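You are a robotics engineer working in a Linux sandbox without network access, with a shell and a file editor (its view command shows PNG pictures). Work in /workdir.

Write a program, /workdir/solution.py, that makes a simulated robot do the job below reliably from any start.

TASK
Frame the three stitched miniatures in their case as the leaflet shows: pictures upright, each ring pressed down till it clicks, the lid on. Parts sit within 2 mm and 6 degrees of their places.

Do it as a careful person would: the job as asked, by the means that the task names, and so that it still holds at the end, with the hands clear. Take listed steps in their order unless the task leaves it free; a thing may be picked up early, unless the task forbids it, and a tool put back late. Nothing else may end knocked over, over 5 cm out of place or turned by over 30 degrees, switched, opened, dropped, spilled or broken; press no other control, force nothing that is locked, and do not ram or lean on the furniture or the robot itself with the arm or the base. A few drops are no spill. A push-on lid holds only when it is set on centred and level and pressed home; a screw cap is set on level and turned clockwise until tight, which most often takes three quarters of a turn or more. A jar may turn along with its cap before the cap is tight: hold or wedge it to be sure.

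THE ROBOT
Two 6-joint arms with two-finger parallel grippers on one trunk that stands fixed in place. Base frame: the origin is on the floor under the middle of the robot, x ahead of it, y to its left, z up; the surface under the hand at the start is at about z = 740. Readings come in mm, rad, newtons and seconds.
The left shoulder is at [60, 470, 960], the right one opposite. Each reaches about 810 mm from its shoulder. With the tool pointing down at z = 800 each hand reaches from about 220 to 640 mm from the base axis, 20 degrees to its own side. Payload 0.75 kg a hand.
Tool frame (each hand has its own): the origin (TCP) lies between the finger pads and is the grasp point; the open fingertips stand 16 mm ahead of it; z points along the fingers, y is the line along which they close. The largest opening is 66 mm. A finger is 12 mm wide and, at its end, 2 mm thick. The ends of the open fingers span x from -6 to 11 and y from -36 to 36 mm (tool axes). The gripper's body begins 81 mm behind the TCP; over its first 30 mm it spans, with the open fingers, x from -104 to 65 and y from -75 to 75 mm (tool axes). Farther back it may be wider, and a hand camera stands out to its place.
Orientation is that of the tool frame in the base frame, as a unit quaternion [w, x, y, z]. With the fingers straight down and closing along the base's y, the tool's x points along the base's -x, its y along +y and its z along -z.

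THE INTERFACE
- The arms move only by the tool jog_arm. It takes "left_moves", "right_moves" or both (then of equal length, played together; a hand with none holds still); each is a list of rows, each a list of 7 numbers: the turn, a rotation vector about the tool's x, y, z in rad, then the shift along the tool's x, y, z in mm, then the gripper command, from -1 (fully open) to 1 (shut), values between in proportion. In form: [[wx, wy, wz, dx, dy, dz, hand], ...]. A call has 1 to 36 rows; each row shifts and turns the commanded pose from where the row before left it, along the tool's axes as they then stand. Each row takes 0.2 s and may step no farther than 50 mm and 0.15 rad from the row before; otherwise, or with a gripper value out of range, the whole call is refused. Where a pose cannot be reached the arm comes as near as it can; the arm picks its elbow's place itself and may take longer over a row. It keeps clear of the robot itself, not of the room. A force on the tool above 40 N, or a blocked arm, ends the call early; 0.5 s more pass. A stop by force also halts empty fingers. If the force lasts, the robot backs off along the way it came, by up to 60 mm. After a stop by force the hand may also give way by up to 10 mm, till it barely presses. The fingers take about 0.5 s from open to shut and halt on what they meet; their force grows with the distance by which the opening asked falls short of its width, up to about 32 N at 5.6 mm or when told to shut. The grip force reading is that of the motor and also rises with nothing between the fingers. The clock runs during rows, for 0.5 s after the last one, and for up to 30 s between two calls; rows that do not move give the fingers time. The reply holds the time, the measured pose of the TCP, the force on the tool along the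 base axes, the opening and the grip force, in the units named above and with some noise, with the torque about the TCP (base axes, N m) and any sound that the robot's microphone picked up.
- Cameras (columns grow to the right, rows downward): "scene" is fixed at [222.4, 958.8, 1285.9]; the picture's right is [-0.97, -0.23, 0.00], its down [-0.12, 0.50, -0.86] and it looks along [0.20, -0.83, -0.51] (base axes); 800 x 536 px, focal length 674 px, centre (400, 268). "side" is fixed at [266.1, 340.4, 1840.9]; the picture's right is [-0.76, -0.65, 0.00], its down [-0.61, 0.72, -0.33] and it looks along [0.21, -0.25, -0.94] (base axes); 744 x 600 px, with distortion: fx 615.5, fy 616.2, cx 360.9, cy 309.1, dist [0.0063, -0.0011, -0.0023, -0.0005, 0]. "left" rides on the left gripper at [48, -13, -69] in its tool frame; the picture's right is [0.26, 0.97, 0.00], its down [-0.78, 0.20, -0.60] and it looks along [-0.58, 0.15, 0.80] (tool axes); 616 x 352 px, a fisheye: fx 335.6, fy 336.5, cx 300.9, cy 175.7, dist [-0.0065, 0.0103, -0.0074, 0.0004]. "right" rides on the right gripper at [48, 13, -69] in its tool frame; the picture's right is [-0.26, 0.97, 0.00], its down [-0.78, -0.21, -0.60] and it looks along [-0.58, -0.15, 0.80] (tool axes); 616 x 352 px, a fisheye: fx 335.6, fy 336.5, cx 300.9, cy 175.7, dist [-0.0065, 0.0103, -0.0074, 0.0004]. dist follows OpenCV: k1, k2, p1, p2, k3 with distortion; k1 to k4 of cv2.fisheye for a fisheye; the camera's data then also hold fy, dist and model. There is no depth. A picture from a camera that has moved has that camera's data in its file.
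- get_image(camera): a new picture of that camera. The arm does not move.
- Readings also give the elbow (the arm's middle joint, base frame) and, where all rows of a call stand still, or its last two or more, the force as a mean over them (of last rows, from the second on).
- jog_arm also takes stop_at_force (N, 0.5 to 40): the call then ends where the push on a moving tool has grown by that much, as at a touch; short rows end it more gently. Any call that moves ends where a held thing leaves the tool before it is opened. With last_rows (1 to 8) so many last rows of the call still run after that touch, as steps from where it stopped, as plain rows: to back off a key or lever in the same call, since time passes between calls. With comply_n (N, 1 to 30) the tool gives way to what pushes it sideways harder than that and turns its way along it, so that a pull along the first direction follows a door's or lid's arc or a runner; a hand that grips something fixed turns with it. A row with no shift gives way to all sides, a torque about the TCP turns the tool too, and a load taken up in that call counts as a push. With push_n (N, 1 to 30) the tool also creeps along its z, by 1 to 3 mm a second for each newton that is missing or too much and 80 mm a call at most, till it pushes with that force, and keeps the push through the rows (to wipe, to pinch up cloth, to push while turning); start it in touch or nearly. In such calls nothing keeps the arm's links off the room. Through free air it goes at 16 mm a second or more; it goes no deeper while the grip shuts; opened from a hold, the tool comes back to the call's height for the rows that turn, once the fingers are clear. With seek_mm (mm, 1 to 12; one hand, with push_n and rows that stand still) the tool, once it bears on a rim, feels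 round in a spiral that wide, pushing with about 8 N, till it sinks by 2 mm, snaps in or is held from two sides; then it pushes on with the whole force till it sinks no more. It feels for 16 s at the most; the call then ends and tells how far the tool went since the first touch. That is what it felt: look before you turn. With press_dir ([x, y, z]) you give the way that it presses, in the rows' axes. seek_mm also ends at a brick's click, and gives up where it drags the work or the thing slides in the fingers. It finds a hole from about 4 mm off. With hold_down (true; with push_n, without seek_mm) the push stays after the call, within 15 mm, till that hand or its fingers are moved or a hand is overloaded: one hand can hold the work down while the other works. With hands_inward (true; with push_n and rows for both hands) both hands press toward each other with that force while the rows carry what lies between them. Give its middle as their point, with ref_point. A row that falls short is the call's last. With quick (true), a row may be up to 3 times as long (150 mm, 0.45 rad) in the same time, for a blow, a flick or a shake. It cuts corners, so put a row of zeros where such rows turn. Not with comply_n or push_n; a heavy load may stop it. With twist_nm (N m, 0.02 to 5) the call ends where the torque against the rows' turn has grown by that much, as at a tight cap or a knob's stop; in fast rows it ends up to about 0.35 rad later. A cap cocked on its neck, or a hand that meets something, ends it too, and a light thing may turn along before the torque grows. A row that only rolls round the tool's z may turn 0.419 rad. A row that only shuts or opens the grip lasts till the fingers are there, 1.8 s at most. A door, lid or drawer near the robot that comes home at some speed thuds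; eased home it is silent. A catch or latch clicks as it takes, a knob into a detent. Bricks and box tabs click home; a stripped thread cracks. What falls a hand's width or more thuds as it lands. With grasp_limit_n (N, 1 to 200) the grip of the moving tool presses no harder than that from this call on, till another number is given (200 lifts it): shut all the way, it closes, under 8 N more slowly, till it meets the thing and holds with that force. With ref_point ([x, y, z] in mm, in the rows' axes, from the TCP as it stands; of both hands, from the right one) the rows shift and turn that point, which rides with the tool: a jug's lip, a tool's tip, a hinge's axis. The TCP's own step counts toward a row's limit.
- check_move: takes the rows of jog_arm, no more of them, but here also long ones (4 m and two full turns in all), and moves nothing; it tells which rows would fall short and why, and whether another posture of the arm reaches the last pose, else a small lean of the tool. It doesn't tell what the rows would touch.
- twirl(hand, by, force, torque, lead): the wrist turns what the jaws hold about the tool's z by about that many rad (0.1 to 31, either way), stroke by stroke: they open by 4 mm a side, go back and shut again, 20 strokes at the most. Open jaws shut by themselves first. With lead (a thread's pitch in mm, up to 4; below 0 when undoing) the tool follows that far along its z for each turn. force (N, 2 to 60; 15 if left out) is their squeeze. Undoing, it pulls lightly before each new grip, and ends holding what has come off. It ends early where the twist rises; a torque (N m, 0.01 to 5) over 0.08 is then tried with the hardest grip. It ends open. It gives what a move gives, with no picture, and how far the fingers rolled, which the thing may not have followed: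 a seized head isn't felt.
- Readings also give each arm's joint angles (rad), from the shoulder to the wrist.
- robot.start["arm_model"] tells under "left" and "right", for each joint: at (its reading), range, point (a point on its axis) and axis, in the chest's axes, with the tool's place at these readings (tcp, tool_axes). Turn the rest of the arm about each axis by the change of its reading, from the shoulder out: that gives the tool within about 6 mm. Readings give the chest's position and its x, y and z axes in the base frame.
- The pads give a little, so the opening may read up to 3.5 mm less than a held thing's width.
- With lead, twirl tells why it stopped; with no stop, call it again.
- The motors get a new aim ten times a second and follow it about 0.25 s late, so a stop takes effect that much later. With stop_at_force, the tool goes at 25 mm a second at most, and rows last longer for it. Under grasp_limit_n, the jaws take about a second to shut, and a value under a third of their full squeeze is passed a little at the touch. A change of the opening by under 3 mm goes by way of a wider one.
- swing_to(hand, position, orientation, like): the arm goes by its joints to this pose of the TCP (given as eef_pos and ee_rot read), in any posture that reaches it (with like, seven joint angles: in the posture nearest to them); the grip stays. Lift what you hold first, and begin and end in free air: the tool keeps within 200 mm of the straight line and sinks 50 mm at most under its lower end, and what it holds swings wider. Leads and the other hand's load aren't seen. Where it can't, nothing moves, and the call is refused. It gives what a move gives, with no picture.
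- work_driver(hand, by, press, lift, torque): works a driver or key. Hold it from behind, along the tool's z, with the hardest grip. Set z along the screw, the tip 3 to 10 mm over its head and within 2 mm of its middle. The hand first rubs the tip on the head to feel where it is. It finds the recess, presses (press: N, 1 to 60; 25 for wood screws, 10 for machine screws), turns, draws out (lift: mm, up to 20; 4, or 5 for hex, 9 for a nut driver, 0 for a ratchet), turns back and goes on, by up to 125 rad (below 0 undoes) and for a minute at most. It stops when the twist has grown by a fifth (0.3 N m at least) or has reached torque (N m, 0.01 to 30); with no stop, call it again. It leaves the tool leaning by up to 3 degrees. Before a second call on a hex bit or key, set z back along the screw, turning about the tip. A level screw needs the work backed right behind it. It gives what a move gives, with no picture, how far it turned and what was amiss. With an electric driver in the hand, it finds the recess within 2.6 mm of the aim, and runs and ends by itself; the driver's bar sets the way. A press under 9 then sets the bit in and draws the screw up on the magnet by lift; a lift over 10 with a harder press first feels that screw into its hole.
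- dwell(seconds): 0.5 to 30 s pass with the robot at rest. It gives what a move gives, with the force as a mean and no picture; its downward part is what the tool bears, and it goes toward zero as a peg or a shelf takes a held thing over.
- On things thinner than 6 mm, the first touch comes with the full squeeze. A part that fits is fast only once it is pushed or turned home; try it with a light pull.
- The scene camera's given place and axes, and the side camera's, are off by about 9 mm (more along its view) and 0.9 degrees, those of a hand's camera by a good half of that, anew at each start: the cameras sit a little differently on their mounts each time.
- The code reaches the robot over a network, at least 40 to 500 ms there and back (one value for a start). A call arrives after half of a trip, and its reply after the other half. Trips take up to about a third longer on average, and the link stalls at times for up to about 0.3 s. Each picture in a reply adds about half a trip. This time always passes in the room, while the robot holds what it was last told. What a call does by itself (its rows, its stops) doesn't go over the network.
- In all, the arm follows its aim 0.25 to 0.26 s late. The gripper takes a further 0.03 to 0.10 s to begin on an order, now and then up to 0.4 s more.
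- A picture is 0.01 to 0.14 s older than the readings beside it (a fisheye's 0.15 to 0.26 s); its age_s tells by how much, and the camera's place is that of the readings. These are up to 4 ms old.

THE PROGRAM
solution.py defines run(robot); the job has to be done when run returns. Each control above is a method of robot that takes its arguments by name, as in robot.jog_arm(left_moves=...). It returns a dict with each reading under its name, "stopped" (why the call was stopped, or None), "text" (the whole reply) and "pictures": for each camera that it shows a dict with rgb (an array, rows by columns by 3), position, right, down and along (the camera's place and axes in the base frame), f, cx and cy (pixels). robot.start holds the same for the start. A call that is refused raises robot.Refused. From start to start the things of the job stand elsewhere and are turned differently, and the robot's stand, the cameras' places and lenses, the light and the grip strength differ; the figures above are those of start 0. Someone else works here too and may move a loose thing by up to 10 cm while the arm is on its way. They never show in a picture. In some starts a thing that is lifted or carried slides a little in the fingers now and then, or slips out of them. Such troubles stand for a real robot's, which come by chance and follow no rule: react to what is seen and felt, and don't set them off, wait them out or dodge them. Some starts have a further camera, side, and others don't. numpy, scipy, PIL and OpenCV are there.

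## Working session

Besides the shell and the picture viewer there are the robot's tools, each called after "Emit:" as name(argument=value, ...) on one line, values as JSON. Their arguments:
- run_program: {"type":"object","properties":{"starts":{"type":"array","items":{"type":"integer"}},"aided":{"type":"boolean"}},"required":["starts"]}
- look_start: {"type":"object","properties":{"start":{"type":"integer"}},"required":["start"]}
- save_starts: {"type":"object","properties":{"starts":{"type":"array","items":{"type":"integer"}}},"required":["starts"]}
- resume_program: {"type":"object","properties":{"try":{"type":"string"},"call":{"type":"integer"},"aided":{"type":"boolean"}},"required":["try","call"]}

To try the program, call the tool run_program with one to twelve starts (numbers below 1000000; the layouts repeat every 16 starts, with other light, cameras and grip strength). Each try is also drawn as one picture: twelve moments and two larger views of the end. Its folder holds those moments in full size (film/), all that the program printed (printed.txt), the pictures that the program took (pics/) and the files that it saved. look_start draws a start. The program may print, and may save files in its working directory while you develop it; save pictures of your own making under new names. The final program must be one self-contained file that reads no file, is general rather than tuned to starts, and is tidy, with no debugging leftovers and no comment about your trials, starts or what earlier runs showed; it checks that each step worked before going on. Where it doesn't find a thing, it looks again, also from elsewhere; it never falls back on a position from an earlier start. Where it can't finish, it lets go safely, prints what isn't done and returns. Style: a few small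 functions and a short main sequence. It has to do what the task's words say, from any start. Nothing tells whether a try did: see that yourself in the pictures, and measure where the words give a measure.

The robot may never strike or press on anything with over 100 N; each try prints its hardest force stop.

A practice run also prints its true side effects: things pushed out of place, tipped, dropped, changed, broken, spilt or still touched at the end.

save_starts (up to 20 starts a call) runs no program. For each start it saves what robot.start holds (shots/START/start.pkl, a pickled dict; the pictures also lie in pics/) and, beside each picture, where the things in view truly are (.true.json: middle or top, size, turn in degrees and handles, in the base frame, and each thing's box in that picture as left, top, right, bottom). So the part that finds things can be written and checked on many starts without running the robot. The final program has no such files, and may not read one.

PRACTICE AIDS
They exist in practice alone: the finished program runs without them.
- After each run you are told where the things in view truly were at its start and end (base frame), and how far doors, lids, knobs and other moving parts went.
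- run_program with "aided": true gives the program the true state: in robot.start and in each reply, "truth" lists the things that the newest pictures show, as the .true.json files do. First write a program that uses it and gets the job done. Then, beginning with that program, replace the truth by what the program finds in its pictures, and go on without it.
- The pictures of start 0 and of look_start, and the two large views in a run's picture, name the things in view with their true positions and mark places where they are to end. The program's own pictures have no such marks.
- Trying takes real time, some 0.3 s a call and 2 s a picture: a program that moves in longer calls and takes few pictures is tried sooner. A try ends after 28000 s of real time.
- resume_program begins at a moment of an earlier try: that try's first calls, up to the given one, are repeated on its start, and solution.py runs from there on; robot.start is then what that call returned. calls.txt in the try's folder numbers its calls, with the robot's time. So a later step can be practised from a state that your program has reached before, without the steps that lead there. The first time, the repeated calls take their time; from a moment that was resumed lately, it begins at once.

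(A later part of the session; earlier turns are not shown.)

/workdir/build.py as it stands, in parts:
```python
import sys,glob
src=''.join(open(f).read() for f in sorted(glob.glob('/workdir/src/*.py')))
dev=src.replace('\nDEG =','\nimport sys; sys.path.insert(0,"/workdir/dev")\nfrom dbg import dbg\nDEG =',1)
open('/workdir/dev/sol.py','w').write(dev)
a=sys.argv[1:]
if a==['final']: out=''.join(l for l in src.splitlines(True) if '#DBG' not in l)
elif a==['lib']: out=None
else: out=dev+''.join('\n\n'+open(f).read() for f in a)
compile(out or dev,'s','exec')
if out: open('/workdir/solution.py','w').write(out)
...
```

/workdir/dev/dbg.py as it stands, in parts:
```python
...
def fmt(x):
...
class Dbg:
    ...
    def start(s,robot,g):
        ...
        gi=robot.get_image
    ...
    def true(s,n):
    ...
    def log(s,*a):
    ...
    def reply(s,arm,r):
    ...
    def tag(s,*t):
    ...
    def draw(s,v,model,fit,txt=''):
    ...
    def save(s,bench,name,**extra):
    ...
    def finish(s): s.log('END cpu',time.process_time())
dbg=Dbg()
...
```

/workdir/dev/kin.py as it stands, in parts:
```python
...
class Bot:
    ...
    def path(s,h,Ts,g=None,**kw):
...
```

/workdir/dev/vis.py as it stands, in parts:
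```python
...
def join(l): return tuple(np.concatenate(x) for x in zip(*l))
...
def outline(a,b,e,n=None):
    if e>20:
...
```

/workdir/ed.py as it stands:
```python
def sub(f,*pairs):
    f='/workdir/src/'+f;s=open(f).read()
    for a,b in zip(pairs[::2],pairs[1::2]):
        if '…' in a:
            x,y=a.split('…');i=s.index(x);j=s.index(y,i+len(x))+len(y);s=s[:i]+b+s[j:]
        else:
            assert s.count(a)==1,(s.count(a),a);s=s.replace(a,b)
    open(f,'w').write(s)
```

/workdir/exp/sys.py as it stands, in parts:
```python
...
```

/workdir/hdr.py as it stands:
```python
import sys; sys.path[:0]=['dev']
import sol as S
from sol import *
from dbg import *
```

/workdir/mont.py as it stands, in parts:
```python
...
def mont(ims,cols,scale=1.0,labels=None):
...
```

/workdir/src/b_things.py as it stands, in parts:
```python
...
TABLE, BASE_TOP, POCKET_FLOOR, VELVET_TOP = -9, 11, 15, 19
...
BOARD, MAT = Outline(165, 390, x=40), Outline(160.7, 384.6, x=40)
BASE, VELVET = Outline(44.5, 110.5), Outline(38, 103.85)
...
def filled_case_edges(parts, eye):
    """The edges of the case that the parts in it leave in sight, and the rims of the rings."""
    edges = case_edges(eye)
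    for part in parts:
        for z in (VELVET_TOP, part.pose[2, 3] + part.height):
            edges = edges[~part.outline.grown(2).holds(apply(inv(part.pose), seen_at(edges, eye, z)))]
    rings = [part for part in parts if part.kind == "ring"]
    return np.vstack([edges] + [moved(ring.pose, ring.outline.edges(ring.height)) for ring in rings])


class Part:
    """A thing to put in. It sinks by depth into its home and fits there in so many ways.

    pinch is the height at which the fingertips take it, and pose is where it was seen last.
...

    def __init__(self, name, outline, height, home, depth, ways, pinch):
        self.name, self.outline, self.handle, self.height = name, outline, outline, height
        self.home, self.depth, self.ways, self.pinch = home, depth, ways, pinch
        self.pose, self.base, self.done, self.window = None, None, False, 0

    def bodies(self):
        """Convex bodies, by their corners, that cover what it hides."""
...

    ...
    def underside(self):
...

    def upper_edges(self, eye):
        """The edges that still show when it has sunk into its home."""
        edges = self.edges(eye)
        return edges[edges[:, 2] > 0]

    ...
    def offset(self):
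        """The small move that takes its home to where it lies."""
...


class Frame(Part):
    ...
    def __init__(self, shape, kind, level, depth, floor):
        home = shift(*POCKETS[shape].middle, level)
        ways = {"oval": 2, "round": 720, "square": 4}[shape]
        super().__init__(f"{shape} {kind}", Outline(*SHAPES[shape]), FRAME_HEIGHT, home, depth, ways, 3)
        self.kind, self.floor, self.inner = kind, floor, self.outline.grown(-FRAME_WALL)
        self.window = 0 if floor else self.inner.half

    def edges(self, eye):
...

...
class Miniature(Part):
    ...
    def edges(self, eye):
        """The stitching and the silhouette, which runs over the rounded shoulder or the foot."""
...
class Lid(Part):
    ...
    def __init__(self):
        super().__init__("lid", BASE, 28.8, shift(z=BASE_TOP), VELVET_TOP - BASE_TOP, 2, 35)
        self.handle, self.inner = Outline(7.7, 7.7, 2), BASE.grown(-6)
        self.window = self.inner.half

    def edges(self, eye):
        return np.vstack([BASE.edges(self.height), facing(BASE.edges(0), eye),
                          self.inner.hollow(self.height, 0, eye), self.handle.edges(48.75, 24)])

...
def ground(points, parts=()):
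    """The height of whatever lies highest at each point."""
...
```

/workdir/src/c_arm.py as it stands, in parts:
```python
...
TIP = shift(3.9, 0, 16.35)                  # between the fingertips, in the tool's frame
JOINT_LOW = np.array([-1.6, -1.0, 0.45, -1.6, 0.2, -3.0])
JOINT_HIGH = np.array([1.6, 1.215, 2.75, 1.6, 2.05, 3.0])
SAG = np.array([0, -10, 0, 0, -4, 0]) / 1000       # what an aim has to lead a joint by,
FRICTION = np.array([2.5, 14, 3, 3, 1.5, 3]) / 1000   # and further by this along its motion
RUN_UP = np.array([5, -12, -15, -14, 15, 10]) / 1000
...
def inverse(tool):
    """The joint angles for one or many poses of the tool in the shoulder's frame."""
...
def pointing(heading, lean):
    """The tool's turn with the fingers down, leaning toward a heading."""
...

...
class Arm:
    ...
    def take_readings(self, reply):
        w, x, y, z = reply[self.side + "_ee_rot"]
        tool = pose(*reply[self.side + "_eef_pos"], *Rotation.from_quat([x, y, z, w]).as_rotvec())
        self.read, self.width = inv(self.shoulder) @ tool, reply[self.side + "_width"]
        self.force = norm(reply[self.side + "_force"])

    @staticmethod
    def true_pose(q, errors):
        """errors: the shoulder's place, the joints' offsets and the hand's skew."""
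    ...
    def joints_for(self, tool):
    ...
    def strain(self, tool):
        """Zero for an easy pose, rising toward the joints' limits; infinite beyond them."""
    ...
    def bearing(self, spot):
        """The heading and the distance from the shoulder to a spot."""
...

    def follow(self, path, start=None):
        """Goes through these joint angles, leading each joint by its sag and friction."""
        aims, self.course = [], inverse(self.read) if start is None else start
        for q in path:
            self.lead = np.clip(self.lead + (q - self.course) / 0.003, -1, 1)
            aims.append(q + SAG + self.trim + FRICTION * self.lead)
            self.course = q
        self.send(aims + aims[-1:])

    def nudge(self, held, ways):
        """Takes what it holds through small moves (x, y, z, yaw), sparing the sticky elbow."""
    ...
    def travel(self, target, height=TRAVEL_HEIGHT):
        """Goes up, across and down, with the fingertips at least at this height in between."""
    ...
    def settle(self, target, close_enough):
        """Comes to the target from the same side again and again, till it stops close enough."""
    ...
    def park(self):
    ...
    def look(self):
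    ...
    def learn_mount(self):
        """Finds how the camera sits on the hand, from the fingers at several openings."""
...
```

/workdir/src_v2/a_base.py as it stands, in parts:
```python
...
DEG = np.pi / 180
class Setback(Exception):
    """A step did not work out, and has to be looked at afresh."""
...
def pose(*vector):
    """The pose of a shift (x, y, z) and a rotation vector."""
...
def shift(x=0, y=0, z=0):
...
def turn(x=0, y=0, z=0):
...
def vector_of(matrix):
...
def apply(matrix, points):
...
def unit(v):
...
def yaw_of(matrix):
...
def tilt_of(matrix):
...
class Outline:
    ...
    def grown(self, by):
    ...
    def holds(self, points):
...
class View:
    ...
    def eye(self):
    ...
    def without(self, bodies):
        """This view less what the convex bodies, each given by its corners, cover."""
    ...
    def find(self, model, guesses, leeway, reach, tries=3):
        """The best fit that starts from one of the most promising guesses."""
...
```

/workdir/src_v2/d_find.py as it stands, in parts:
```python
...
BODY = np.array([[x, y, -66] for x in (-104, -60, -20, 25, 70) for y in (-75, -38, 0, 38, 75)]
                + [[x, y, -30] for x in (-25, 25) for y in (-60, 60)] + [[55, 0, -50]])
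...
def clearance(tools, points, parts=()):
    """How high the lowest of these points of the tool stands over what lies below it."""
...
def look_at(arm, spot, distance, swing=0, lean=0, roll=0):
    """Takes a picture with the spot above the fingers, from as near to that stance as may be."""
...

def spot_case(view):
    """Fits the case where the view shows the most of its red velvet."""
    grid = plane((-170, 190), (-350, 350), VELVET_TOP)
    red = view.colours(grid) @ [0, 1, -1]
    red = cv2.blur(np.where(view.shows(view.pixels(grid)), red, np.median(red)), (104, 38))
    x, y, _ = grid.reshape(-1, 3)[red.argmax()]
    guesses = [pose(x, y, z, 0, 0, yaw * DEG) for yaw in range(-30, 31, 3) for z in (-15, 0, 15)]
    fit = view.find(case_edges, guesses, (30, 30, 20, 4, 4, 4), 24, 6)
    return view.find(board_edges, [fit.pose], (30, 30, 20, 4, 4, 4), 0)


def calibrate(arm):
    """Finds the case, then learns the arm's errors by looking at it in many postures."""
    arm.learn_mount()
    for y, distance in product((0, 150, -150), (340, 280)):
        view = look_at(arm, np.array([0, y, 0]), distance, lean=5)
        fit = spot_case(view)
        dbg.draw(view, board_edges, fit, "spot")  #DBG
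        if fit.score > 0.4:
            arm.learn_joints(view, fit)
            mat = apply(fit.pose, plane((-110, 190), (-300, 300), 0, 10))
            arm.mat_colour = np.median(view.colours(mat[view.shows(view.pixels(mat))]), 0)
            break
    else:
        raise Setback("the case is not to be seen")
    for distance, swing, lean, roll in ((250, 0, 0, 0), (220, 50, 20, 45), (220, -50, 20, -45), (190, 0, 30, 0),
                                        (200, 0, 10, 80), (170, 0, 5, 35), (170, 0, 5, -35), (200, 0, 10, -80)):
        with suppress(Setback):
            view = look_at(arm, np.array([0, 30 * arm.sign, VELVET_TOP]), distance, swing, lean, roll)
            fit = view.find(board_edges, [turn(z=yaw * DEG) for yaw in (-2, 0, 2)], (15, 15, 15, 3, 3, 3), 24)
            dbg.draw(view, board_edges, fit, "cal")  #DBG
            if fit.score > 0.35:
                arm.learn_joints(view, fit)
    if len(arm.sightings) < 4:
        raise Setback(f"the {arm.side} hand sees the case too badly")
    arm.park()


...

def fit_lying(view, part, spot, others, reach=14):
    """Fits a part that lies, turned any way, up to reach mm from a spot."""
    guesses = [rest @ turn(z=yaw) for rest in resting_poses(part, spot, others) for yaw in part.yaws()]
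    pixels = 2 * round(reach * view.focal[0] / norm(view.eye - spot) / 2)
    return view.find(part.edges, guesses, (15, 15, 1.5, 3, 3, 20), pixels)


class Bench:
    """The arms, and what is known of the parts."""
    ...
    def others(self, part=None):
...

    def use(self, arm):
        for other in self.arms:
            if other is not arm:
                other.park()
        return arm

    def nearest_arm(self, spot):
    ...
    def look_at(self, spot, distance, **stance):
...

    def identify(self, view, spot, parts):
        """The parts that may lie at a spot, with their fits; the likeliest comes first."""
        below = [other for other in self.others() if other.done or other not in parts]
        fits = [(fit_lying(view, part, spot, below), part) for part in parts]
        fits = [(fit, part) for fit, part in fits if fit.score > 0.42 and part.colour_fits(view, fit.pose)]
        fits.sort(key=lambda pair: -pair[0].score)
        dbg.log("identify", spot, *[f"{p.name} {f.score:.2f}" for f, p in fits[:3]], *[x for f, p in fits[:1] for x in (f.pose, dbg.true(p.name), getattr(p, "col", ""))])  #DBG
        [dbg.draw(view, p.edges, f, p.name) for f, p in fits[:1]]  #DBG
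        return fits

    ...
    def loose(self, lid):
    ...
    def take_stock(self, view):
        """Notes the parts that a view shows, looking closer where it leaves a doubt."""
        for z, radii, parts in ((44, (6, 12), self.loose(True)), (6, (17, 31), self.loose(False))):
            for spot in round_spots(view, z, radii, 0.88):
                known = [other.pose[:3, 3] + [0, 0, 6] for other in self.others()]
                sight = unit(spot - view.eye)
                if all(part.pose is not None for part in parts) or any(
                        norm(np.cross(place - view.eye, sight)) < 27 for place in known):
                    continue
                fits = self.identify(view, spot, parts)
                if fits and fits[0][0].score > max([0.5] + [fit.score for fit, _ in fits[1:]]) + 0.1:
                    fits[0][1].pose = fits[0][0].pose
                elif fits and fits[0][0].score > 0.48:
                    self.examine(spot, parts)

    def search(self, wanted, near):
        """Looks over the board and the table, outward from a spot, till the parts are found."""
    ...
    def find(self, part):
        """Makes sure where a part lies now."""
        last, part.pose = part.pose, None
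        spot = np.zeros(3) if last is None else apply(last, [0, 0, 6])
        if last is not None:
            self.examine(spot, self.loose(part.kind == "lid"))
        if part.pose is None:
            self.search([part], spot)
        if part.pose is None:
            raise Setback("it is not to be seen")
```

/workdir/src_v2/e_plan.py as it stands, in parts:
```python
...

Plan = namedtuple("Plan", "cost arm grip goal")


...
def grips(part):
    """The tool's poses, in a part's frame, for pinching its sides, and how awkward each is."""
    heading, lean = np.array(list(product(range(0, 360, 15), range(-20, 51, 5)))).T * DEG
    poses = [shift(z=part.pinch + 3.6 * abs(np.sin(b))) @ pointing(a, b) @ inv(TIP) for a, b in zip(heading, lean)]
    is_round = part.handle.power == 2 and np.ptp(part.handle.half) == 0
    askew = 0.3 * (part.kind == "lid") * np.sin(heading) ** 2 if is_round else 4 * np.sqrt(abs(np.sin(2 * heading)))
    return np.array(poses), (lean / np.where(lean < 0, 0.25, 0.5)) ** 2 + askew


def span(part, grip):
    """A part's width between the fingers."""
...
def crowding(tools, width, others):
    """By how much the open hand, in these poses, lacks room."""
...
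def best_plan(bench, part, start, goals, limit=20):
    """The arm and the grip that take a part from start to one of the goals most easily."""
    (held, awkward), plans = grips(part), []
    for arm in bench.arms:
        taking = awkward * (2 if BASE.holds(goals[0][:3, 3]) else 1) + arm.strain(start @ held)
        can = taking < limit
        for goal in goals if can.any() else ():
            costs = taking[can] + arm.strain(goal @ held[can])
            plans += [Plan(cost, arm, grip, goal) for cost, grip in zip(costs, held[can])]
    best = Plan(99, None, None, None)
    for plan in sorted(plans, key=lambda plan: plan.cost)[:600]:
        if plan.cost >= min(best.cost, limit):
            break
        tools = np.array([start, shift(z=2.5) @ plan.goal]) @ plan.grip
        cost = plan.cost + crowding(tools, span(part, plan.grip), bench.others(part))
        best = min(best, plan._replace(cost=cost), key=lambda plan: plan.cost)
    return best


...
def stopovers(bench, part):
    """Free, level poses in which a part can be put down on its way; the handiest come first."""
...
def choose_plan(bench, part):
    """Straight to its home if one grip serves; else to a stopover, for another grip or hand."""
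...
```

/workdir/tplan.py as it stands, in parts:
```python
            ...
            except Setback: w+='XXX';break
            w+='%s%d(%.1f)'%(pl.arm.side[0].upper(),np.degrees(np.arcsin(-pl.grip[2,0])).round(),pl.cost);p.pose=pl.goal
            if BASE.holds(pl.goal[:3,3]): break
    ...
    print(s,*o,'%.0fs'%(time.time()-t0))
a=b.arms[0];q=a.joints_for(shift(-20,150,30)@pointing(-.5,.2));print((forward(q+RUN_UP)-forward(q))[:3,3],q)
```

```bash
cd /workdir; cat > t.py <<'E'
from ed import sub
sub('a_base.py','def tilt_of(matrix):…-1, 1))\n\n\n','')
sub('b_things.py','BASE, 28.8,','BASE, 28.5,','edges(48.75, 24)','edges(48.5, 24)',
'''def board_edges(eye):…[::2]])


''','',
'''ring.outline.edges(ring.height)) for ring in rings])
''','''ring.outline.edges(ring.height)) for ring in rings])


def board_edges(parts, eye):
    return np.vstack([filled_case_edges(parts, eye), MAT.edges(0)[::2]])
''',
'''    def underside(self):…0.1)])
''','''    def underside(self, margin=0):
        sizes = np.linspace(1, max(0.1, np.min(self.window / self.outline.half)), 4)
        return np.vstack([self.outline.grown(margin).edges(0, 36)[:, :3] * size for size in sizes])
''',
'home, depth, ways, 3)','home, depth, ways,\n                         3.7 if floor else 2.5)',
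'        self.window = 0 if floor else self.inner.half\n','        self.window, self.has_to_click = 0 if floor else self.inner.half, not floor\n',
'self.pose, self.base, self.done, self.window = None, None, False, 0','self.pose, self.base, self.done, self.window, self.has_to_click = None, None, False, 0, False',
)
sub('c_arm.py','[0, -10, 0, 0, -4, 0]','[-0.5, -21, -5, 0, -2.5, -1]','[2.5, 14, 3, 3, 1.5, 3]','[2.5, 15, 3.5, 2.5, 1.5, 2.5]',
'''        self.force = norm(reply[self.side + "_force"])
''','''        self.force, self.angles = reply[self.side + "_force"], reply[self.side + "_joint angles"]
''',
'''    def strain(self, tool):…np.inf)
''','''    def strain(self, tool, bend=0):
        """Zero for an easy pose; it rises toward the joints' limits, and as the elbow falls short of a bend."""
        q = self.joints_for(tool)
        room = (np.minimum(q - JOINT_LOW, JOINT_HIGH - q) / [1, 0.14, 0.14, 0.5, 0.3, 0.4]).min(-1)
        stretch = np.maximum(bend - q[..., 2], 0) / 0.3
        return np.where(room > 0.35, np.maximum(1 - room, 0) ** 2 + stretch ** 2, np.inf)
''',
'''    def follow(self''','''    def anchor(self):
        """Gives the robot the aim outright, since rows only tell steps and a stop may shift it."""
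        aim = self.shoulder @ self.aim
        with suppress(self.robot.Refused):
            self.take_readings(self.robot.swing_to(
                hand=self.side, position=aim[:3, 3].tolist(), like=list(self.angles),
                orientation=np.roll(Rotation.from_matrix(aim[:3, :3]).as_quat(), 1).tolist()))
            dbg.log("anchored", (inverse(self.aim) - inverse(self.read)) * 1000)  #DBG

    def follow(self''',
'''    def move(self, *targets, pace=30):…        self.follow(path)
''','''    def between(self, start, end, pace):
        """Joint angles along a straight line, pace mm apart, with the wrist rolling evenly."""
        first, last = self.joints_for(start), self.joints_for(end)
        swing = Rotation.align_vectors([end[:3, 2]], [start[:3, 2]])[0].as_rotvec()
        way = end[:3, 3] - start[:3, 3]
        count = int(max(norm(way) / pace, abs(last - first).max() / 0.13)) + 1
        for share in np.arange(1, count + 1) / count:
            q = self.joints_for(pose(*share * way) @ start @ turn(*share * swing @ start[:3, :3]))
            yield np.r_[q[:5], first[5] + share * (last[5] - first[5])]

    def move(self, *targets, pace=30):
        self.follow([q for ends in zip((self.tool, *targets), targets) for q in self.between(*ends, pace)])
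''')
sub('d_find.py','''def spot_case(view):''','''def spot_case(view, parts=()):''',
'''    fit = view.find(case_edges, guesses…4), 0)
''','''    fit = view.find(partial(filled_case_edges, parts), guesses + [np.eye(4)], (30, 30, 20, 4, 4, 4), 24, 6)
    fit = view.find(partial(board_edges, parts), [fit.pose], (30, 30, 20, 4, 4, 4), 0)
    dbg.draw(view, partial(board_edges, parts), fit, "spot")  #DBG
    return fit
''','''        dbg.draw(view, board_edges, fit, "spot")  #DBG
''','',
'''            fit = view.find(board_edges, [turn…"cal")  #DBG
''','''            guesses = [turn(z=yaw * DEG) for yaw in (-2, 0, 2)]
            fit = view.find(partial(board_edges, ()), guesses, (15, 15, 15, 3, 3, 3), 24)
            dbg.draw(view, partial(board_edges, ()), fit, "cal")  #DBG
''',
'    arm.learn_mount()\n','    arm.anchor()\n    arm.learn_mount()\n',
'''def fit_lying(view, part, spot, others, reach=14):''','''def fit_lying(view, part, spot, others, reach=14):''',
'''    def use(self''','''    def placed(self):
        return [part for part in self.parts if part.done]

    def use(self''',
'''    def identify(self''','''    def follow_case(self):
        """Looks whether the case has been moved, and if so takes the frame of reference along."""
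        fit = spot_case(self.look_at((0, 0, VELVET_TOP), 280, lean=5), self.placed())
        dbg.log("CASE", fit.score, fit.pose)  #DBG
        yaw = yaw_of(fit.pose)
        if fit.score > 0.45 and norm([*fit.pose[:2, 3], 100 * yaw]) > 3:
            for arm in self.arms:
                arm.errors[:3] = apply(turn(z=-yaw) @ shift(*-fit.pose[:2, 3]), arm.errors[:3])
                arm.errors[3] -= yaw

    def identify(self''',
'''    def examine(self, spot, parts):…part.pose = fit.pose
''','''    def close_view(self, spot, part, **stance):
        return self.look_at(spot, 230 if part.kind == "lid" else 175, lean=4, **stance)

    def examine(self, view, spot, parts):
        """Notes which of the parts a close view shows at a spot."""
        for fit, part in self.identify(view, spot, parts)[:1]:
            if fit.score > 0.52:
                part.pose = fit.pose
''','self.examine(spot, parts)','self.examine(self.close_view(spot, parts[0]), spot, parts)',
'''        if last is not None:
            self.examine(spot, self.loose(part.kind == "lid"))
''','''        for roll in () if last is None else (0, 60):
            if part.pose is None:
                view = self.close_view(spot, part, roll=roll)
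                fit = view.find(part.upper_edges, [last], (5, 5, 4, 5, 5, 6), 16)
                dbg.log("refind", fit.score, fit.pose)  #DBG
                if fit.score > 0.68 and BASE.holds(spot):
                    part.pose = fit.pose
                else:
                    self.examine(view, spot, self.loose(part.kind == "lid"))
''')
sub('e_plan.py','Plan = namedtuple("Plan", "cost arm grip goal")','Plan = namedtuple("Plan", "cost arm grip goal")\nSTEADY_BEND = 1.15      # an arm with a straighter elbow stops less exactly',
'range(-20, 51, 5)','range(-30, 51, 5)',
'''    poses = [shift(z=part.pinch…lean)]
''','''    poses = [shift(z=part.pinch + 2.3 * abs(np.sin(b))) @ pointing(a, b)
             @ inv(TIP @ shift(1.1 + np.clip(13 * b, -3.5, 3.5))) for a, b in zip(heading, lean)]
''','np.where(lean < 0, 0.25, 0.5)','np.where(lean < 0, 0.4, 0.6)',
'arm.strain(start @ held)','arm.strain(start @ held, STEADY_BEND - 0.1)','arm.strain(goal @ held[can])','arm.strain(goal @ held[can], STEADY_BEND)')
E
python3 t.py; cat > src/f_work.py <<'E'
# ---------------------------------------------------------------- handling a part

SHOULDER = np.eye(6)[1]


def sight(arm, view, part, guesses, reach, sunk=False):
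    """Fits a part that is close to the hand; it may have swivelled between the fingertips."""
    model, tip = part.upper_edges if sunk else part.edges, arm.tool @ TIP
    for angles in ((0, -5, 5), range(-24, 25, 6)):
        swivelled = [tip @ turn(y=angle * DEG) @ inv(tip) @ at for at in guesses for angle in angles]
        fit = view.find(model, swivelled, (5, 5, 3, 4, 4, 4), reach, len(angles))
        if fit.score > 0.7:
            break
    dbg.draw(view, model, fit, part.name)  #DBG
    dbg.tag("sight", part.name, guesses[0], fit.pose, fit.score)  #DBG
    dbg.sc = fit.score  #DBG
    if fit.score < 0.47:
        raise Setback("it is not where it should be")
    part.pose = fit.pose
    return fit.pose


def sight_flat(view, part, case):
    """Corrects the pose of a part that lies flat in the case."""
    level = shift(*part.pose[:2, 3], part.home[2, 3]) @ turn(z=yaw_of(part.pose))
    fit = view.find(part.upper_edges, [case @ level], (1, 1, 0.05, 0.05, 0.05, 1), 4)
    dbg.draw(view, part.upper_edges, fit, part.name)  #DBG
    dbg.flat = (fit.score, fit.length, inv(case) @ fit.pose)  #DBG
    part.pose = inv(case) @ fit.pose if fit.score > 0.5 else level


def sight_case(bench, view, part):
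    """The case's pose in a view, past a part that is in the way."""
    view = view.without(part.bodies())
    model = partial(filled_case_edges, bench.placed())
    fit = view.find(model, [np.eye(4)], (2.5, 2.5, 1.2, 0.5, 0.5, 0.7), 20)
    dbg.draw(view, model, fit, "case")  #DBG
    dbg.tag("case", fit.pose, fit.score)  #DBG
    dbg.case, dbg.flat = (fit.score, fit.pose), ()  #DBG
    if fit.score < 0.4:
        raise Setback("the case is not where it was")
    if part.base:
        sight_flat(view, part.base, fit.pose)
    return fit.pose


def pick(plan, part):
    """Takes hold of a part, checking its place in the fingers before they close."""
    arm, width = plan.arm, span(part, plan.grip)

    def close_enough(slack=1):
        miss = (inv(part.pose) @ arm.tool @ TIP - plan.grip @ TIP)[:3, 3]
        return all(abs(miss) < slack * np.array([1.3, 1.3, 0.6 + 0.1 * (part.height - 8)]))
    arm.anchor()
    arm.opening = min(max(width + 13, 40), 66)
    arm.travel(part.pose @ plan.grip @ shift(z=-32))
    sight(arm, arm.look(), part, [part.pose], 24)
    dbg.log("pre", dbg.sc, part.pose, dbg.true(part.name))  #DBG
    for slack in (1.5, 1.5, 2, 2.5):
        arm.settle(part.pose @ plan.grip, close_enough)
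        sight(arm, arm.look(), part, [part.pose], 10)
        dbg.log("at", dbg.sc, part.pose, (inv(part.pose) @ arm.tool @ TIP - plan.grip @ TIP)[:3, 3])  #DBG
        if close_enough(slack):
            break
    else:
        raise Setback("the fingers do not get round it")
    arm.grip(0)
    held = inv(arm.tool) @ part.pose
    dbg.log("width", arm.width, width, dbg.r[arm.side + "_gripper_force"])  #DBG
    if abs(arm.width + 1.5 - width) > 5:
        let_go(arm)
        raise Setback("the fingers missed it")
    arm.move(shift(z=15) @ arm.tool, pace=8)
    part.pose = arm.tool @ held
    sight(arm, arm.look(), part, [part.pose], 16)
    dbg.log("held", dbg.sc, plan.grip @ inv(arm.tool) @ part.pose, arm.width)  #DBG


def carry(bench, arm, part, goal):
    """Takes a held part to a pose, no higher than what lies on the way demands."""
    held = inv(arm.tool) @ part.pose
    load = np.vstack([BODY, apply(held, part.underside()), apply(held, part.underside(10))])
    for height in range(10, 130, 6):
        ends = [shift(z=max(0, height - at[2, 3])) @ at @ inv(held) for at in (part.pose, goal)]
        tools = np.array([arm.true_pose(q, arm.errors) for q in arm.between(*ends, 10)])
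        if clearance(tools, load, bench.others(part)).min() > 11.5:
            break
    try:
        arm.move(*ends, goal @ inv(held), pace=20)
    finally:
        part.pose = arm.tool @ held


def let_go(arm):
    """Eases off, opens the fingers and draws them up."""
    arm.lead = np.zeros(6)
    arm.follow([inverse(arm.read)])
    arm.grip(arm.width + 12)
    arm.move(shift(z=8) @ arm.tool, shift(z=8) @ arm.tool @ shift(z=-22), pace=8)
    arm.grip(66)


def set_down(bench, arm, part, goal):
    carry(bench, arm, part, shift(z=12) @ goal)
    with suppress(Setback):
        sight(arm, arm.look(), part, [part.pose], 16)
    arm.move(shift(z=-2) @ goal @ inv(part.pose) @ arm.tool, pace=4)
    part.pose = goal
    let_go(arm)


class Seating:
    """Brings a held part home, going by pictures that show both."""

    def __init__(self, bench, plan, part):
        self.bench, self.arm, self.part, self.home = bench, plan.arm, part, plan.goal
        self.held, self.goal = inv(plan.arm.tool) @ part.pose, plan.goal

    def measure(self):
        arm, part, view = self.arm, self.part, self.arm.look()
        sunk = self.miss()[2] < part.depth
        self.held = inv(arm.tool) @ sight(arm, view, part, [arm.tool @ self.held], 16, sunk)
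        self.goal = sight_case(self.bench, view, part) @ (part.base.offset() if part.base else np.eye(4)) @ self.home
        dbg.log("  M", sys._getframe(1).f_code.co_name, dbg.sc, np.r_[self.miss()[:3], self.miss()[3:] / DEG], "p%.1f" % apply(inv(self.held), [[x, y * arm.width / 2, 16.35] for x in (-0.5, 10.5) for y in (-1, 1)])[:, 2].min(), "F", np.array(arm.force), "case", *dbg.case, *dbg.flat, dbg.true(part.name))  #DBG

    def miss(self):
        """The part's shift and turn from its home."""
        at = self.arm.tool @ self.held
        return np.r_[(at - self.goal)[:3, 3], vector_of(at @ inv(self.goal))[3:]]

    def is_in(self):
        """Whether it has sunk on all sides, or has begun to sink right in the middle."""
        aside, up, depth = norm(self.miss()[:2]), self.miss()[2], self.part.depth
        highest = self.part.highest(inv(self.goal) @ self.arm.tool @ self.held)
        return aside < 2.5 and highest < 0.8 * depth or aside < 0.4 and up < 0.8 * depth

    def line_up(self):
        """Holds it just over its home, so that lowering the shoulder alone takes it in."""
        arm = self.arm
        for slack in (0.45, 0.6, 0.9):
            entry = shift(z=self.part.depth) @ self.goal
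            if arm.strain(entry @ inv(self.held), STEADY_BEND) > 4:
                raise Setback("it has slipped in the fingers")
            hover = arm.true_pose(arm.joints_for(entry @ inv(self.held)) - 0.007 * SHOULDER, arm.errors)
            fall = (hover @ self.held - entry)[:3, 3]

            def close_enough(more=0):
                miss = self.miss()[:3] - [0, 0, self.part.depth]
                return norm(miss - fall * miss[2] / fall[2]) < slack + more and 0.7 < miss[2] < 8
            arm.settle(hover, close_enough)
            self.measure()
            if close_enough(0.3):
                break
        if not close_enough(3):
            raise Setback("it does not get over its home")
        return 0.007 * SHOULDER * (self.miss()[2] - self.part.depth + 0.5) / fall[2]

    def enter(self):
        """Lowers it lightly; where it catches on the rim, slides it toward the middle."""
        arm, down = self.arm, self.line_up()
        arm.lead *= SHOULDER
        arm.follow(inverse(arm.read) + np.outer([0.3, 0.6, 1], down))
        arm.nudge(self.held, np.outer([0.5, 1], [0, 0, -2, 0]))
        self.measure()
        for _ in range(4):
            if self.is_in():
                break
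            x, y, _, _, _, yaw = -self.miss()
            way, shares = unit(np.array([x, y])), np.linspace(0, 1, 17)[1:]
            arm.nudge(self.held, np.outer(shares, [x + 0.7 * way[0], y + 0.7 * way[1], -0.7, yaw])
                      + np.outer(np.sin(4 * np.pi * shares), [-0.8 * way[1], 0.8 * way[0], 0, 0]))
            self.measure()
        return self.is_in()

    def press(self):
        """Lowers it the rest of the way, and presses a ring or the lid home."""
        arm, part = self.arm, self.part
        force = 25 if part.has_to_click else 12 if part.kind == "lid" else 0
        arm.nudge(self.held, np.outer(np.linspace(0.2, 1, 5), [0, 0, -self.miss()[2], 0]))
        dbg.log("  home", self.miss()[:3], np.array(arm.force))  #DBG
        for _ in range(12 if force else 0):
            if arm.snaps or arm.force[2] > force:
                break
            arm.nudge(self.held, [[0.7, 0, -0.5, 0], [0, 0.7, -1, 0], [-0.7, 0, -1.5, 0], [0, -0.7, -2, 0], [0, 0, -2, 0]])
            dbg.log("  press", self.miss()[:3], np.array(arm.force))  #DBG
        self.measure()  #DBG


def seat(bench, plan, part):
    """Takes a held part to its home, works it in and lets go."""
    arm, arm.snaps = plan.arm, 0
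    carry(bench, arm, part, shift(z=part.depth + 12) @ plan.goal)
    seating = Seating(bench, plan, part)
    try:
        seating.measure()
        if not any(seating.enter() for _ in range(3)):
            raise Setback("it does not go in")
        seating.press()
    finally:
        part.pose = arm.tool @ seating.held
        if arm.snaps and part.has_to_click:
            part.has_to_click, part.base, part.depth = False, None, part.base.base.depth
    let_go(arm)


def lies_right(bench, arm, view, part):
    """Whether a view shows a part flat in its home and turned the right way."""
    home = inv(part.offset()) @ part.pose
    sight(arm, view, part, [part.pose, home], 12, True)
    case = sight_case(bench, view, part)
    part.pose = inv(case) @ part.pose
    miss = inv(home) @ part.pose
    dbg.log("RELEASED", part.name, dbg.sc, miss, "hi", part.highest(miss), dbg.true(part.name))  #DBG
    if norm(miss[:2, 3]) > 2.2 or abs(part.highest(miss)) > 1.2 + part.height / 13 or abs(yaw_of(miss)) > 4.5 * DEG:
        return False
    sight_flat(view, part, case)
    return True


def is_home(bench, part):
    """Whether two views out of three, from different sides, show that a part lies right."""
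    spot, votes = part.home[:3, 3], []
    for roll in (0, 70, -70) if norm(part.pose[:3, 3] - spot) < 8 and not part.has_to_click else ():
        if votes not in ([True] * 2, [False] * 2):
            votes.append(lies_right(bench, bench.nearest_arm(spot), bench.close_view(spot, part, roll=roll), part))
    return sum(votes) >= 2


def advance(bench, part):
    """Takes a part to its home, or to a stopover on the way. Tells whether it is home."""
    bench.find(part)
    if is_home(bench, part):
        return True
    plan = choose_plan(bench, part)
    arm = bench.use(plan.arm)
    pick(plan, part)
    if not BASE.holds(plan.goal[:3, 3]):
        set_down(bench, arm, part, plan.goal)
        return False
    seat(bench, plan, part)
    return lies_right(bench, arm, arm.look(), part) and not part.has_to_click


def recover(bench, part):
    """Lays aside what a hand still holds, frees the hands and looks after the case."""
    for arm in bench.arms:
        with suppress(Setback):
            if arm.opening == 0 and arm.width > 8:
                grip = inv(part.pose) @ arm.tool
                stop = min(stopovers(bench, part), key=lambda at: arm.strain(at @ grip, STEADY_BEND), default=part.home)
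                set_down(bench, arm, part, stop)
        with suppress(Setback):
            if arm.opening == 0 or (arm.tool @ TIP)[2, 3] < 65 and arm.opening < 66:
                let_go(arm)
    with suppress(Setback):
        bench.follow_case()


def put_in(bench, part):
    """Tries till a part is home. Returns what stood in the way, if it never gets there."""
    trouble = "it does not lie right"
    for _ in range(10):
        try:
            dbg.save(bench, part.name)  #DBG
            part.done = advance(bench, part)
        except Setback as setback:
            dbg.log("SETBACK", setback)  #DBG
            trouble = str(setback)
            recover(bench, part)
        if part.done:
            return None
    return trouble


E
cat > src/z_main.py <<'E'
def run(robot):
    dbg.start(robot, globals())  #DBG
    bench = Bench(robot)
    try:
        for arm in bench.arms:
            arm.park()
        for arm in bench.arms:
            calibrate(arm)
        bench.search(bench.parts, (0, -5000, 0))
        for part in bench.parts:
            if trouble := put_in(bench, part):
                raise Setback(f"{part.name}: {trouble}")
        print("The three miniatures are framed and the lid is on.")
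    except Setback as setback:
        print(f"Stopped ({setback}). Not in place:", ", ".join(part.name for part in bench.parts if not part.done))
    for arm in bench.arms:
        with suppress(Setback):
            arm.park()
    dbg.finish()  #DBG
E
python3 - <<'E'
import sys; sys.path.insert(0,'/workdir')
from ed import sub
sub('b_things.py','''    def upper_edges(self''','''    def highest(self, at):
        """The height of the highest point of its underside, in a pose."""
        return apply(at, self.outline.edges(0)[:, :3])[:, 2].max()

    def upper_edges(self''')
s=open('/workdir/tplan.py').read().replace("(%.1f)'%(","(%.1f|%.1f,%.1f)'%(").replace(",pl.cost);",",pl.cost,pl.arm.joints_for(p.pose@pl.grip)[2],pl.arm.joints_for(pl.goal@pl.grip)[2]);").rsplit('a=b.arms[0]',1)[0];open('/workdir/tplan.py','w').write(s)
E
python3 build.py lib; (python3 tplan.py 0 1 2 3 4 5 6 7 > v/p1.txt &  python3 tplan.py 8 9 10 11 12 13 14 15 > v/p2.txt; wait; cat v/p1.txt v/p2.txt)
```

```text
undefined set() unused {'_'}
0 ovb:L0(0.0|2.2,1.1) rob:L20(1.0|0.9,1.2) sqb:L30(2.1|1.2,0.9) pom:L0(0.0|1.6,1.1) mom:L20(0.8|1.0,1.1) sam:L30(2.1|1.6,0.9) ovr:R0(1.6|2.1,1.1)@-165,-80>L0(0.2|1.1,1.1) ror:R30(4.1|0.7,1.2)@-165,-80>L15(0.5|1.1,1.1) sqr:L30(2.3|1.7,0.9) lil:R0(2.2|1.1,1.2)@-185,-80>L15(0.8|1.4,1.1) 4s
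1 ovb:L35(2.6|1.9,0.9) rob:L20(2.3|1.1,1.5)@-185,80>R15(0.6|1.2,1.1) sqb:L35(2.7|0.9,1.2)@-185,40>R5(0.2|1.4,1.1) pom:L35(2.8|1.5,0.9) mom:L0(2.0|1.3,1.2)@-185,80>R15(0.6|1.2,1.1) sam:L15(1.8|1.0,1.3)@-185,80>R5(0.3|1.1,1.1) ovr:R35(2.9|1.6,0.9) ror:R15(0.5|2.0,1.1) sqr:R10(0.4|1.0,1.2) lil:R15(0.6|1.5,1.0) 3s
2 ovb:L30(3.5|0.9,1.3)@-185,120>R20(1.2|1.3,1.0) rob:L0(1.7|1.5,1.2)@-185,120>R-5(0.3|1.2,1.1) sqb:R0(0.2|1.0,1.3) pom:R15(2.6|1.0,1.5)@-87,40>R20(1.1|1.2,1.0) mom:L0(1.7|1.5,1.1)@-165,120>R-5(0.3|1.2,1.1) sam:R0(0.0|1.5,1.2) ovr:R20(1.1|2.1,1.0) ror:R-5(0.1|1.7,1.1) sqr:R5(0.1|2.2,1.3) lil:R-5(0.2|1.1,1.1) 2s
3 ovb:L30(1.8|0.9,1.6) rob:L15(0.4|2.1,1.1) sqb:L30(2.1|1.4,0.9) pom:L0(0.0|1.1,1.1) mom:L15(0.4|1.4,1.1) sam:L30(2.1|2.0,0.9) ovr:L15(0.8|0.9,1.3) ror:L35(6.2|0.7,1.4) sqr:L30(2.1|1.5,0.9) lil:R5(2.2|1.0,1.1)@-185,-80>L15(0.8|1.4,1.1) 4s
4 ovb:L10(0.3|1.9,1.0) rob:L20(1.1|0.9,1.0) sqb:L5(3.0|1.4,1.1)@-165,-40>R25(1.5|1.6,1.0) pom:L-5(1.4|0.8,1.0) mom:L20(0.9|1.7,1.0) sam:L20(3.2|1.0,1.1)@-165,-40>R25(1.5|1.3,1.0) ovr:R0(1.9|1.9,1.2)@-165,-40>L10(0.5|1.1,1.0) ror:R30(2.1|1.9,0.9) sqr:R25(1.5|1.3,1.0) lil:R35(2.6|1.0,1.0) 4s
5 ovb:L10(0.4|2.2,1.0) rob:L20(0.9|1.5,1.0) sqb:L10(3.1|1.0,1.1)@-87,0>R25(1.5|1.1,1.0) pom:L40(3.4|0.8,1.5) mom:L20(1.0|1.2,1.0) sam:L20(3.2|1.0,1.2)@-87,-40>R25(1.5|1.4,1.0) ovr:R35(11.9|0.8,1.4)@-185,-40>L10(0.6|1.3,1.0) ror:R30(2.1|1.7,0.9) sqr:R25(1.5|1.4,1.0) lil:R30(2.5|1.5,0.9) 3s
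6 ovb:L35(2.5|0.9,1.2) rob:L30(1.9|2.2,1.0) sqb:L0(2.2|1.9,1.3)@-185,40>R15(0.7|1.3,1.1) pom:L20(1.2|1.0,0.9) mom:L35(2.3|1.1,1.0) sam:R15(0.7|1.2,1.1) ovr:R0(2.7|2.2,1.2)@-165,0>L20(1.3|1.1,0.9) ror:R25(1.1|1.6,1.1) sqr:R15(0.5|1.7,1.1) lil:R25(1.4|1.1,1.1) 1s
7 ovb:L25(1.2|1.9,1.0) rob:L30(1.8|1.3,1.0) sqb:L-5(2.1|2.2,1.1)@-165,40>R15(0.6|1.3,1.1) pom:L20(1.2|1.4,0.9) mom:L30(1.9|1.3,1.0) sam:L30(2.8|1.0,1.5)@-165,0>R15(0.6|1.0,1.1) ovr:L20(1.4|1.0,0.9) ror:R25(1.1|1.8,1.1) sqr:R15(0.5|1.8,1.1) lil:R30(1.9|0.9,1.1) 2s
8 ovb:L0(0.1|1.9,1.1) rob:L35(2.7|0.8,1.4) sqb:L30(2.1|1.5,0.9) pom:L5(0.0|1.0,1.2) mom:L15(0.4|2.0,1.1) sam:L30(2.1|1.4,0.9) ovr:R0(1.6|1.8,1.2)@-185,-80>L0(0.2|1.2,1.1) ror:R30(2.7|1.0,1.3)@-185,-80>L15(0.5|1.2,1.1) sqr:L30(2.2|1.7,0.9) lil:R20(2.7|1.0,1.4)@-185,-40>L15(0.6|1.2,1.1) 4s
9 ovb:L10(0.3|1.3,1.0) rob:L20(1.0|1.2,1.0) sqb:L10(3.1|2.4,1.4)@-185,0>R25(1.6|1.1,1.0) pom:L10(0.4|1.9,1.0) mom:L20(1.3|1.0,0.9) sam:R35(2.4|0.9,1.1) ovr:L20(0.9|1.0,1.2) ror:R30(2.1|1.8,0.9) sqr:L30(4.8|0.8,1.3)@-87,-40>R25(1.5|1.3,1.0) lil:R30(2.5|1.5,0.9) 4s
10 ovb:L20(1.2|1.3,0.9) rob:L30(1.8|2.5,1.0) sqb:L5(2.0|1.1,1.2)@-165,40>R15(0.6|1.3,1.1) pom:L20(1.3|1.6,0.9) mom:L0(2.6|1.8,1.2)@-165,40>R25(1.2|1.1,1.1) sam:L30(2.9|0.9,1.3)@-165,40>R15(0.6|1.1,1.1) ovr:R0(2.7|2.1,1.2)@-165,0>L20(1.3|1.1,0.9) ror:R25(1.1|1.4,1.1) sqr:R15(0.5|1.3,1.1) lil:R25(1.4|1.6,1.1) 2s
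11 ovb:L25(3.3|0.9,1.6)@-185,200>R20(1.4|1.0,1.0) rob:L0(1.7|1.3,1.2)@-185,200>R10(0.4|1.0,1.1) sqb:L0(1.7|1.3,1.2)@-185,200>R10(0.4|1.0,1.2) pom:R45(13.8|0.8,1.8)@-87,-40>R20(1.1|1.6,1.0) mom:L35(2.8|0.9,1.6)@-185,200>R10(0.4|1.0,1.1) sam:R0(0.0|1.2,1.1) ovr:R20(1.1|1.5,1.0) ror:R10(0.2|2.0,1.1) sqr:R0(0.1|1.3,1.1) lil:R10(0.3|1.4,1.1) 2s
12 ovb:L20(1.2|1.7,0.9) rob:L35(2.2|1.0,1.1) sqb:L10(2.1|1.1,1.1)@-165,40>R15(0.6|1.3,1.1) pom:L20(1.2|1.7,0.9) mom:L15(2.8|1.0,1.4)@-165,40>R25(1.2|1.1,1.1) sam:L15(2.1|2.2,1.3)@-165,40>R15(0.6|1.1,1.1) ovr:R0(2.7|2.0,1.2)@-165,0>L20(1.3|1.1,0.9) ror:R40(10.1|0.8,1.1) sqr:R15(0.5|1.4,1.1) lil:R25(1.4|1.4,1.1) 3s
13 ovb:L20(1.2|2.0,0.9) rob:L30(1.8|1.1,1.0) sqb:L0(2.0|1.1,1.2)@-165,40>R15(0.6|1.3,1.1) pom:L45(8.2|0.9,1.5)@-40,160>L20(1.3|1.6,0.9) mom:L30(1.9|2.3,1.0) sam:L0(2.0|1.3,1.2)@-165,40>R15(0.6|1.1,1.1) ovr:R0(2.7|1.7,1.2)@-165,0>L20(1.3|1.1,0.9) ror:R30(1.8|0.9,1.1) sqr:R15(0.5|2.3,1.1) lil:R25(1.4|1.6,1.1) 2s
14 ovb:R30(2.3|0.8,1.1) rob:L5(1.8|2.1,1.3)@-185,160>R-5(0.4|1.0,1.1) sqb:L15(1.9|1.1,1.6)@-185,160>R5(0.3|1.0,1.2) pom:R20(1.2|1.2,0.9) mom:XXX sam:L0(1.7|1.6,1.4)@-185,160>R5(0.3|1.0,1.3) ovr:R20(1.1|2.1,1.0) ror:R-5(0.1|2.0,1.1) sqr:R20(0.7|1.0,1.4) lil:R-5(0.2|1.3,1.1) 2s
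15 ovb:L40(3.2|0.9,1.0) rob:R30(2.0|0.9,1.3) sqb:L5(1.7|1.1,1.1)@-165,80>R5(0.2|1.1,1.1) pom:L30(2.8|2.3,0.8) mom:L30(2.7|1.0,1.4)@-87,80>R15(0.6|1.0,1.1) sam:L10(1.7|1.0,1.2)@-165,80>R5(0.2|1.1,1.1) ovr:R30(2.6|1.3,0.9) ror:R40(3.2|0.9,1.3) sqr:R5(0.1|1.8,1.1) lil:R15(0.6|1.5,1.0) 2s
```

```bash
cd /workdir; python3 - <<'E'
from ed import sub
sub('e_plan.py','plan.cost)[:600]:','plan.cost):')
s=open('tplan.py').read().replace("            w+='%s%d(","""            if pl.cost>4.5:
                t=p.pose@pl.grip;B=apply(t,BODY);c2=B[:,2]-ground(B,b.others(p));print('  ',s,p.name,fmt(p.pose),'dist',fmt(np.array([a.bearing(p.pose[:3,3])[1] for a in b.arms])),'q',pl.arm.joints_for(t),'crowd',crowding(t[None],span(p,pl.grip),b.others(p)),'body',c2.min().round(),BODY[c2.argmin()],'lid',fmt(b.parts[-1].pose))
            w+='%s%d(""");open('tplan.py','w').write(s)
E
python3 build.py lib; python3 tplan.py 3 5 9 11 12 13 14 | cut -c1-260
```

```text
undefined set() unused {'_'}
   3 round ring [105.0 -52.0 0.0 -0.0 0.0 -28.0] dist [701.7 738.3] q [-0.67  1.16  0.71 -0.08  0.66  0.13] crowd 2.499277092391747 body 3.0 [ 70 -38 -66] lid [82.0 -352.0 0.0 -0.0 0.0 -88.0]
3 ovb:L30(1.8|0.9,1.6) rob:L15(0.4|2.1,1.1) sqb:L30(2.1|1.4,0.9) pom:L0(0.0|1.1,1.1) mom:L15(0.4|1.4,1.1) sam:L30(2.1|2.0,0.9) ovr:L15(0.8|0.9,1.3) ror:L35(6.2|0.7,1.4) sqr:L30(2.1|1.5,0.9) lil:R5(2.2|1.0,1.1)@-185,-80>L15(0.8|1.4,1.1) 3s
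   5 oval ring [166.0 -156.0 0.0 -0.0 0.0 -15.0] dist [850.0 696.8] q [ 0.51  1.13  0.78  0.01  0.62 -0.01] crowd 4.000670174070828 body -0.0 [ 55   0 -50] lid [70.0 -255.0 0.0 -0.0 0.0 0.0]
5 ovb:L10(0.4|2.2,1.0) rob:L20(0.9|1.5,1.0) sqb:L10(3.1|1.0,1.1)@-87,0>R25(1.5|1.1,1.0) pom:L40(3.4|0.8,1.5) mom:L20(1.0|1.2,1.0) sam:L20(3.2|1.0,1.2)@-87,-40>R25(1.5|1.4,1.0) ovr:R35(11.9|0.8,1.4)@-185,-40>L10(0.6|1.3,1.0) ror:R30(2.1|1.7,0.9) sqr:R25(1.5|1.4
   9 square ring [97.0 48.0 0.0 -0.0 0.0 -97.0] dist [664.9 767.3] q [-0.72  1.11  0.79  0.39  0.83 -0.8 ] crowd 0.5196072294512426 body 7.0 [ 55   0 -50] lid [96.0 -338.0 0.0 -0.0 0.0 179.0]
9 ovb:L10(0.3|1.3,1.0) rob:L20(1.0|1.2,1.0) sqb:L10(3.1|2.4,1.4)@-185,0>R25(1.6|1.1,1.0) pom:L10(0.4|1.9,1.0) mom:L20(1.3|1.0,0.9) sam:R35(2.4|0.9,1.1) ovr:L20(0.9|1.0,1.2) ror:R30(2.1|1.8,0.9) sqr:L30(4.8|0.8,1.3)@-87,-40>R25(1.5|1.3,1.0) lil:R30(2.5|1.5,0.9)
   11 posy [151.0 36.0 0.0 -0.0 0.0 -113.0] dist [880.7 723.7] q [ 0.51  1.16  0.79 -0.22  0.42  0.28] crowd 4.540239007765715 body -1.0 [ 70  75 -66] lid [11.0 -218.0 5.5 2.8 0.0 70.0]
11 ovb:L25(3.3|0.9,1.6)@-185,200>R20(1.4|1.0,1.0) rob:L0(1.7|1.3,1.2)@-185,200>R10(0.4|1.0,1.1) sqb:L0(1.7|1.3,1.2)@-185,200>R10(0.4|1.0,1.2) pom:R45(13.8|0.8,1.8)@-87,-40>R20(1.1|1.6,1.0) mom:L35(2.8|0.9,1.6)@-185,200>R10(0.4|1.0,1.1) sam:R0(0.0|1.2,1.1) ovr:
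   12 round ring [132.0 -37.0 0.0 -0.0 0.0 -167.0] dist [777.8 705.5] q [ 0.6   1.12  0.83  0.21  0.5  -0.3 ] crowd 6.734633301297652 body -5.0 [ 70  75 -66] lid [97.0 -243.0 0.0 -0.0 0.0 -25.0]
12 ovb:L20(1.2|1.7,0.9) rob:L35(2.2|1.0,1.1) sqb:L10(2.1|1.1,1.1)@-165,40>R15(0.6|1.3,1.1) pom:L20(1.2|1.7,0.9) mom:L15(2.8|1.0,1.4)@-165,40>R25(1.2|1.1,1.1) sam:L15(2.1|2.2,1.3)@-165,40>R15(0.6|1.1,1.1) ovr:R0(2.7|2.0,1.2)@-165,0>L20(1.3|1.1,0.9) ror:R40(10.1
   13 posy [127.0 70.0 0.0 -0.0 0.0 96.0] dist [705.6 769.3] q [-0.56  1.11  0.9  -0.62  0.47  0.85] crowd 0.0 body 11.0 [ 70 -75 -66] lid [91.0 -300.0 0.0 -0.0 0.0 -6.0]
13 ovb:L20(1.2|2.0,0.9) rob:L30(1.8|1.1,1.0) sqb:L0(2.0|1.1,1.2)@-165,40>R15(0.6|1.3,1.1) pom:L45(8.2|0.9,1.5)@-40,160>L20(1.3|1.6,0.9) mom:L30(1.9|2.3,1.0) sam:L0(2.0|1.3,1.2)@-165,40>R15(0.6|1.1,1.1) ovr:R0(2.7|1.7,1.2)@-165,0>L20(1.3|1.1,0.9) ror:R30(1.8|0.
14 ovb:R30(2.3|0.8,1.1) rob:L5(1.8|2.1,1.3)@-185,160>R-5(0.4|1.0,1.1) sqb:L15(1.9|1.1,1.6)@-185,160>R5(0.3|1.0,1.2) pom:R20(1.2|1.2,0.9) mom:XXX sam:L0(1.7|1.6,1.4)@-185,160>R5(0.3|1.0,1.3) ovr:R20(1.1|2.1,1.0) ror:R-5(0.1|2.0,1.1) sqr:R20(0.7|1.0,1.4) lil:R-5
```

```bash
cd /workdir; cat > t.py <<'E'
from hdr import *
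ims=[]
for s in (0,3,5,9):
    st=pickle.load(open(f'shots/{s}/start.pkl','rb'));p=st['pictures']['scene']
    w,x,y,z=st['left_ee_rot'];T=pose(*st['left_eef_pos'],*Rotation.from_quat([x,y,z,w]).as_rotvec())
    def px(P):
        d=apply(T,P)-p['position'];l=d@np.c_[p['right'],p['down'],p['along']];return l[...,:2]/l[...,2:]*p['f']+[p['cx'],p['cy']]
    c=px(np.array([0,0,-70.])).round();im=cv2.getRectSubPix((255*(p['rgb'][...,::-1]/255)**.55).astype(np.uint8),(240,240),tuple(c));im=cv2.resize(im,None,fx=3,fy=3,interpolation=cv2.INTER_CUBIC)
    for q in px(np.vstack([BODY,[[0,0,0]]])): cv2.circle(im,tuple(((q-c+120)*3).astype(int)),2,(0,0,255),-1)
    cv2.circle(im,tuple(((px(np.array([48,-13,-69.]))-c+120)*3).astype(int)),4,(0,255,0),-1)
    ims.append(im)
cv2.imwrite('v/a.jpg',mont(ims,2))
E
python3 t.py; ls runs/019_start0/film
```

```text
00_0s.png
01_29s.png
02_51s.png
03_76s.png
04_104s.png
05_133s.png
06_158s.png
07_199s.png
08_248s.png
09_307s.png
10_361s.png
11_430s.png
```

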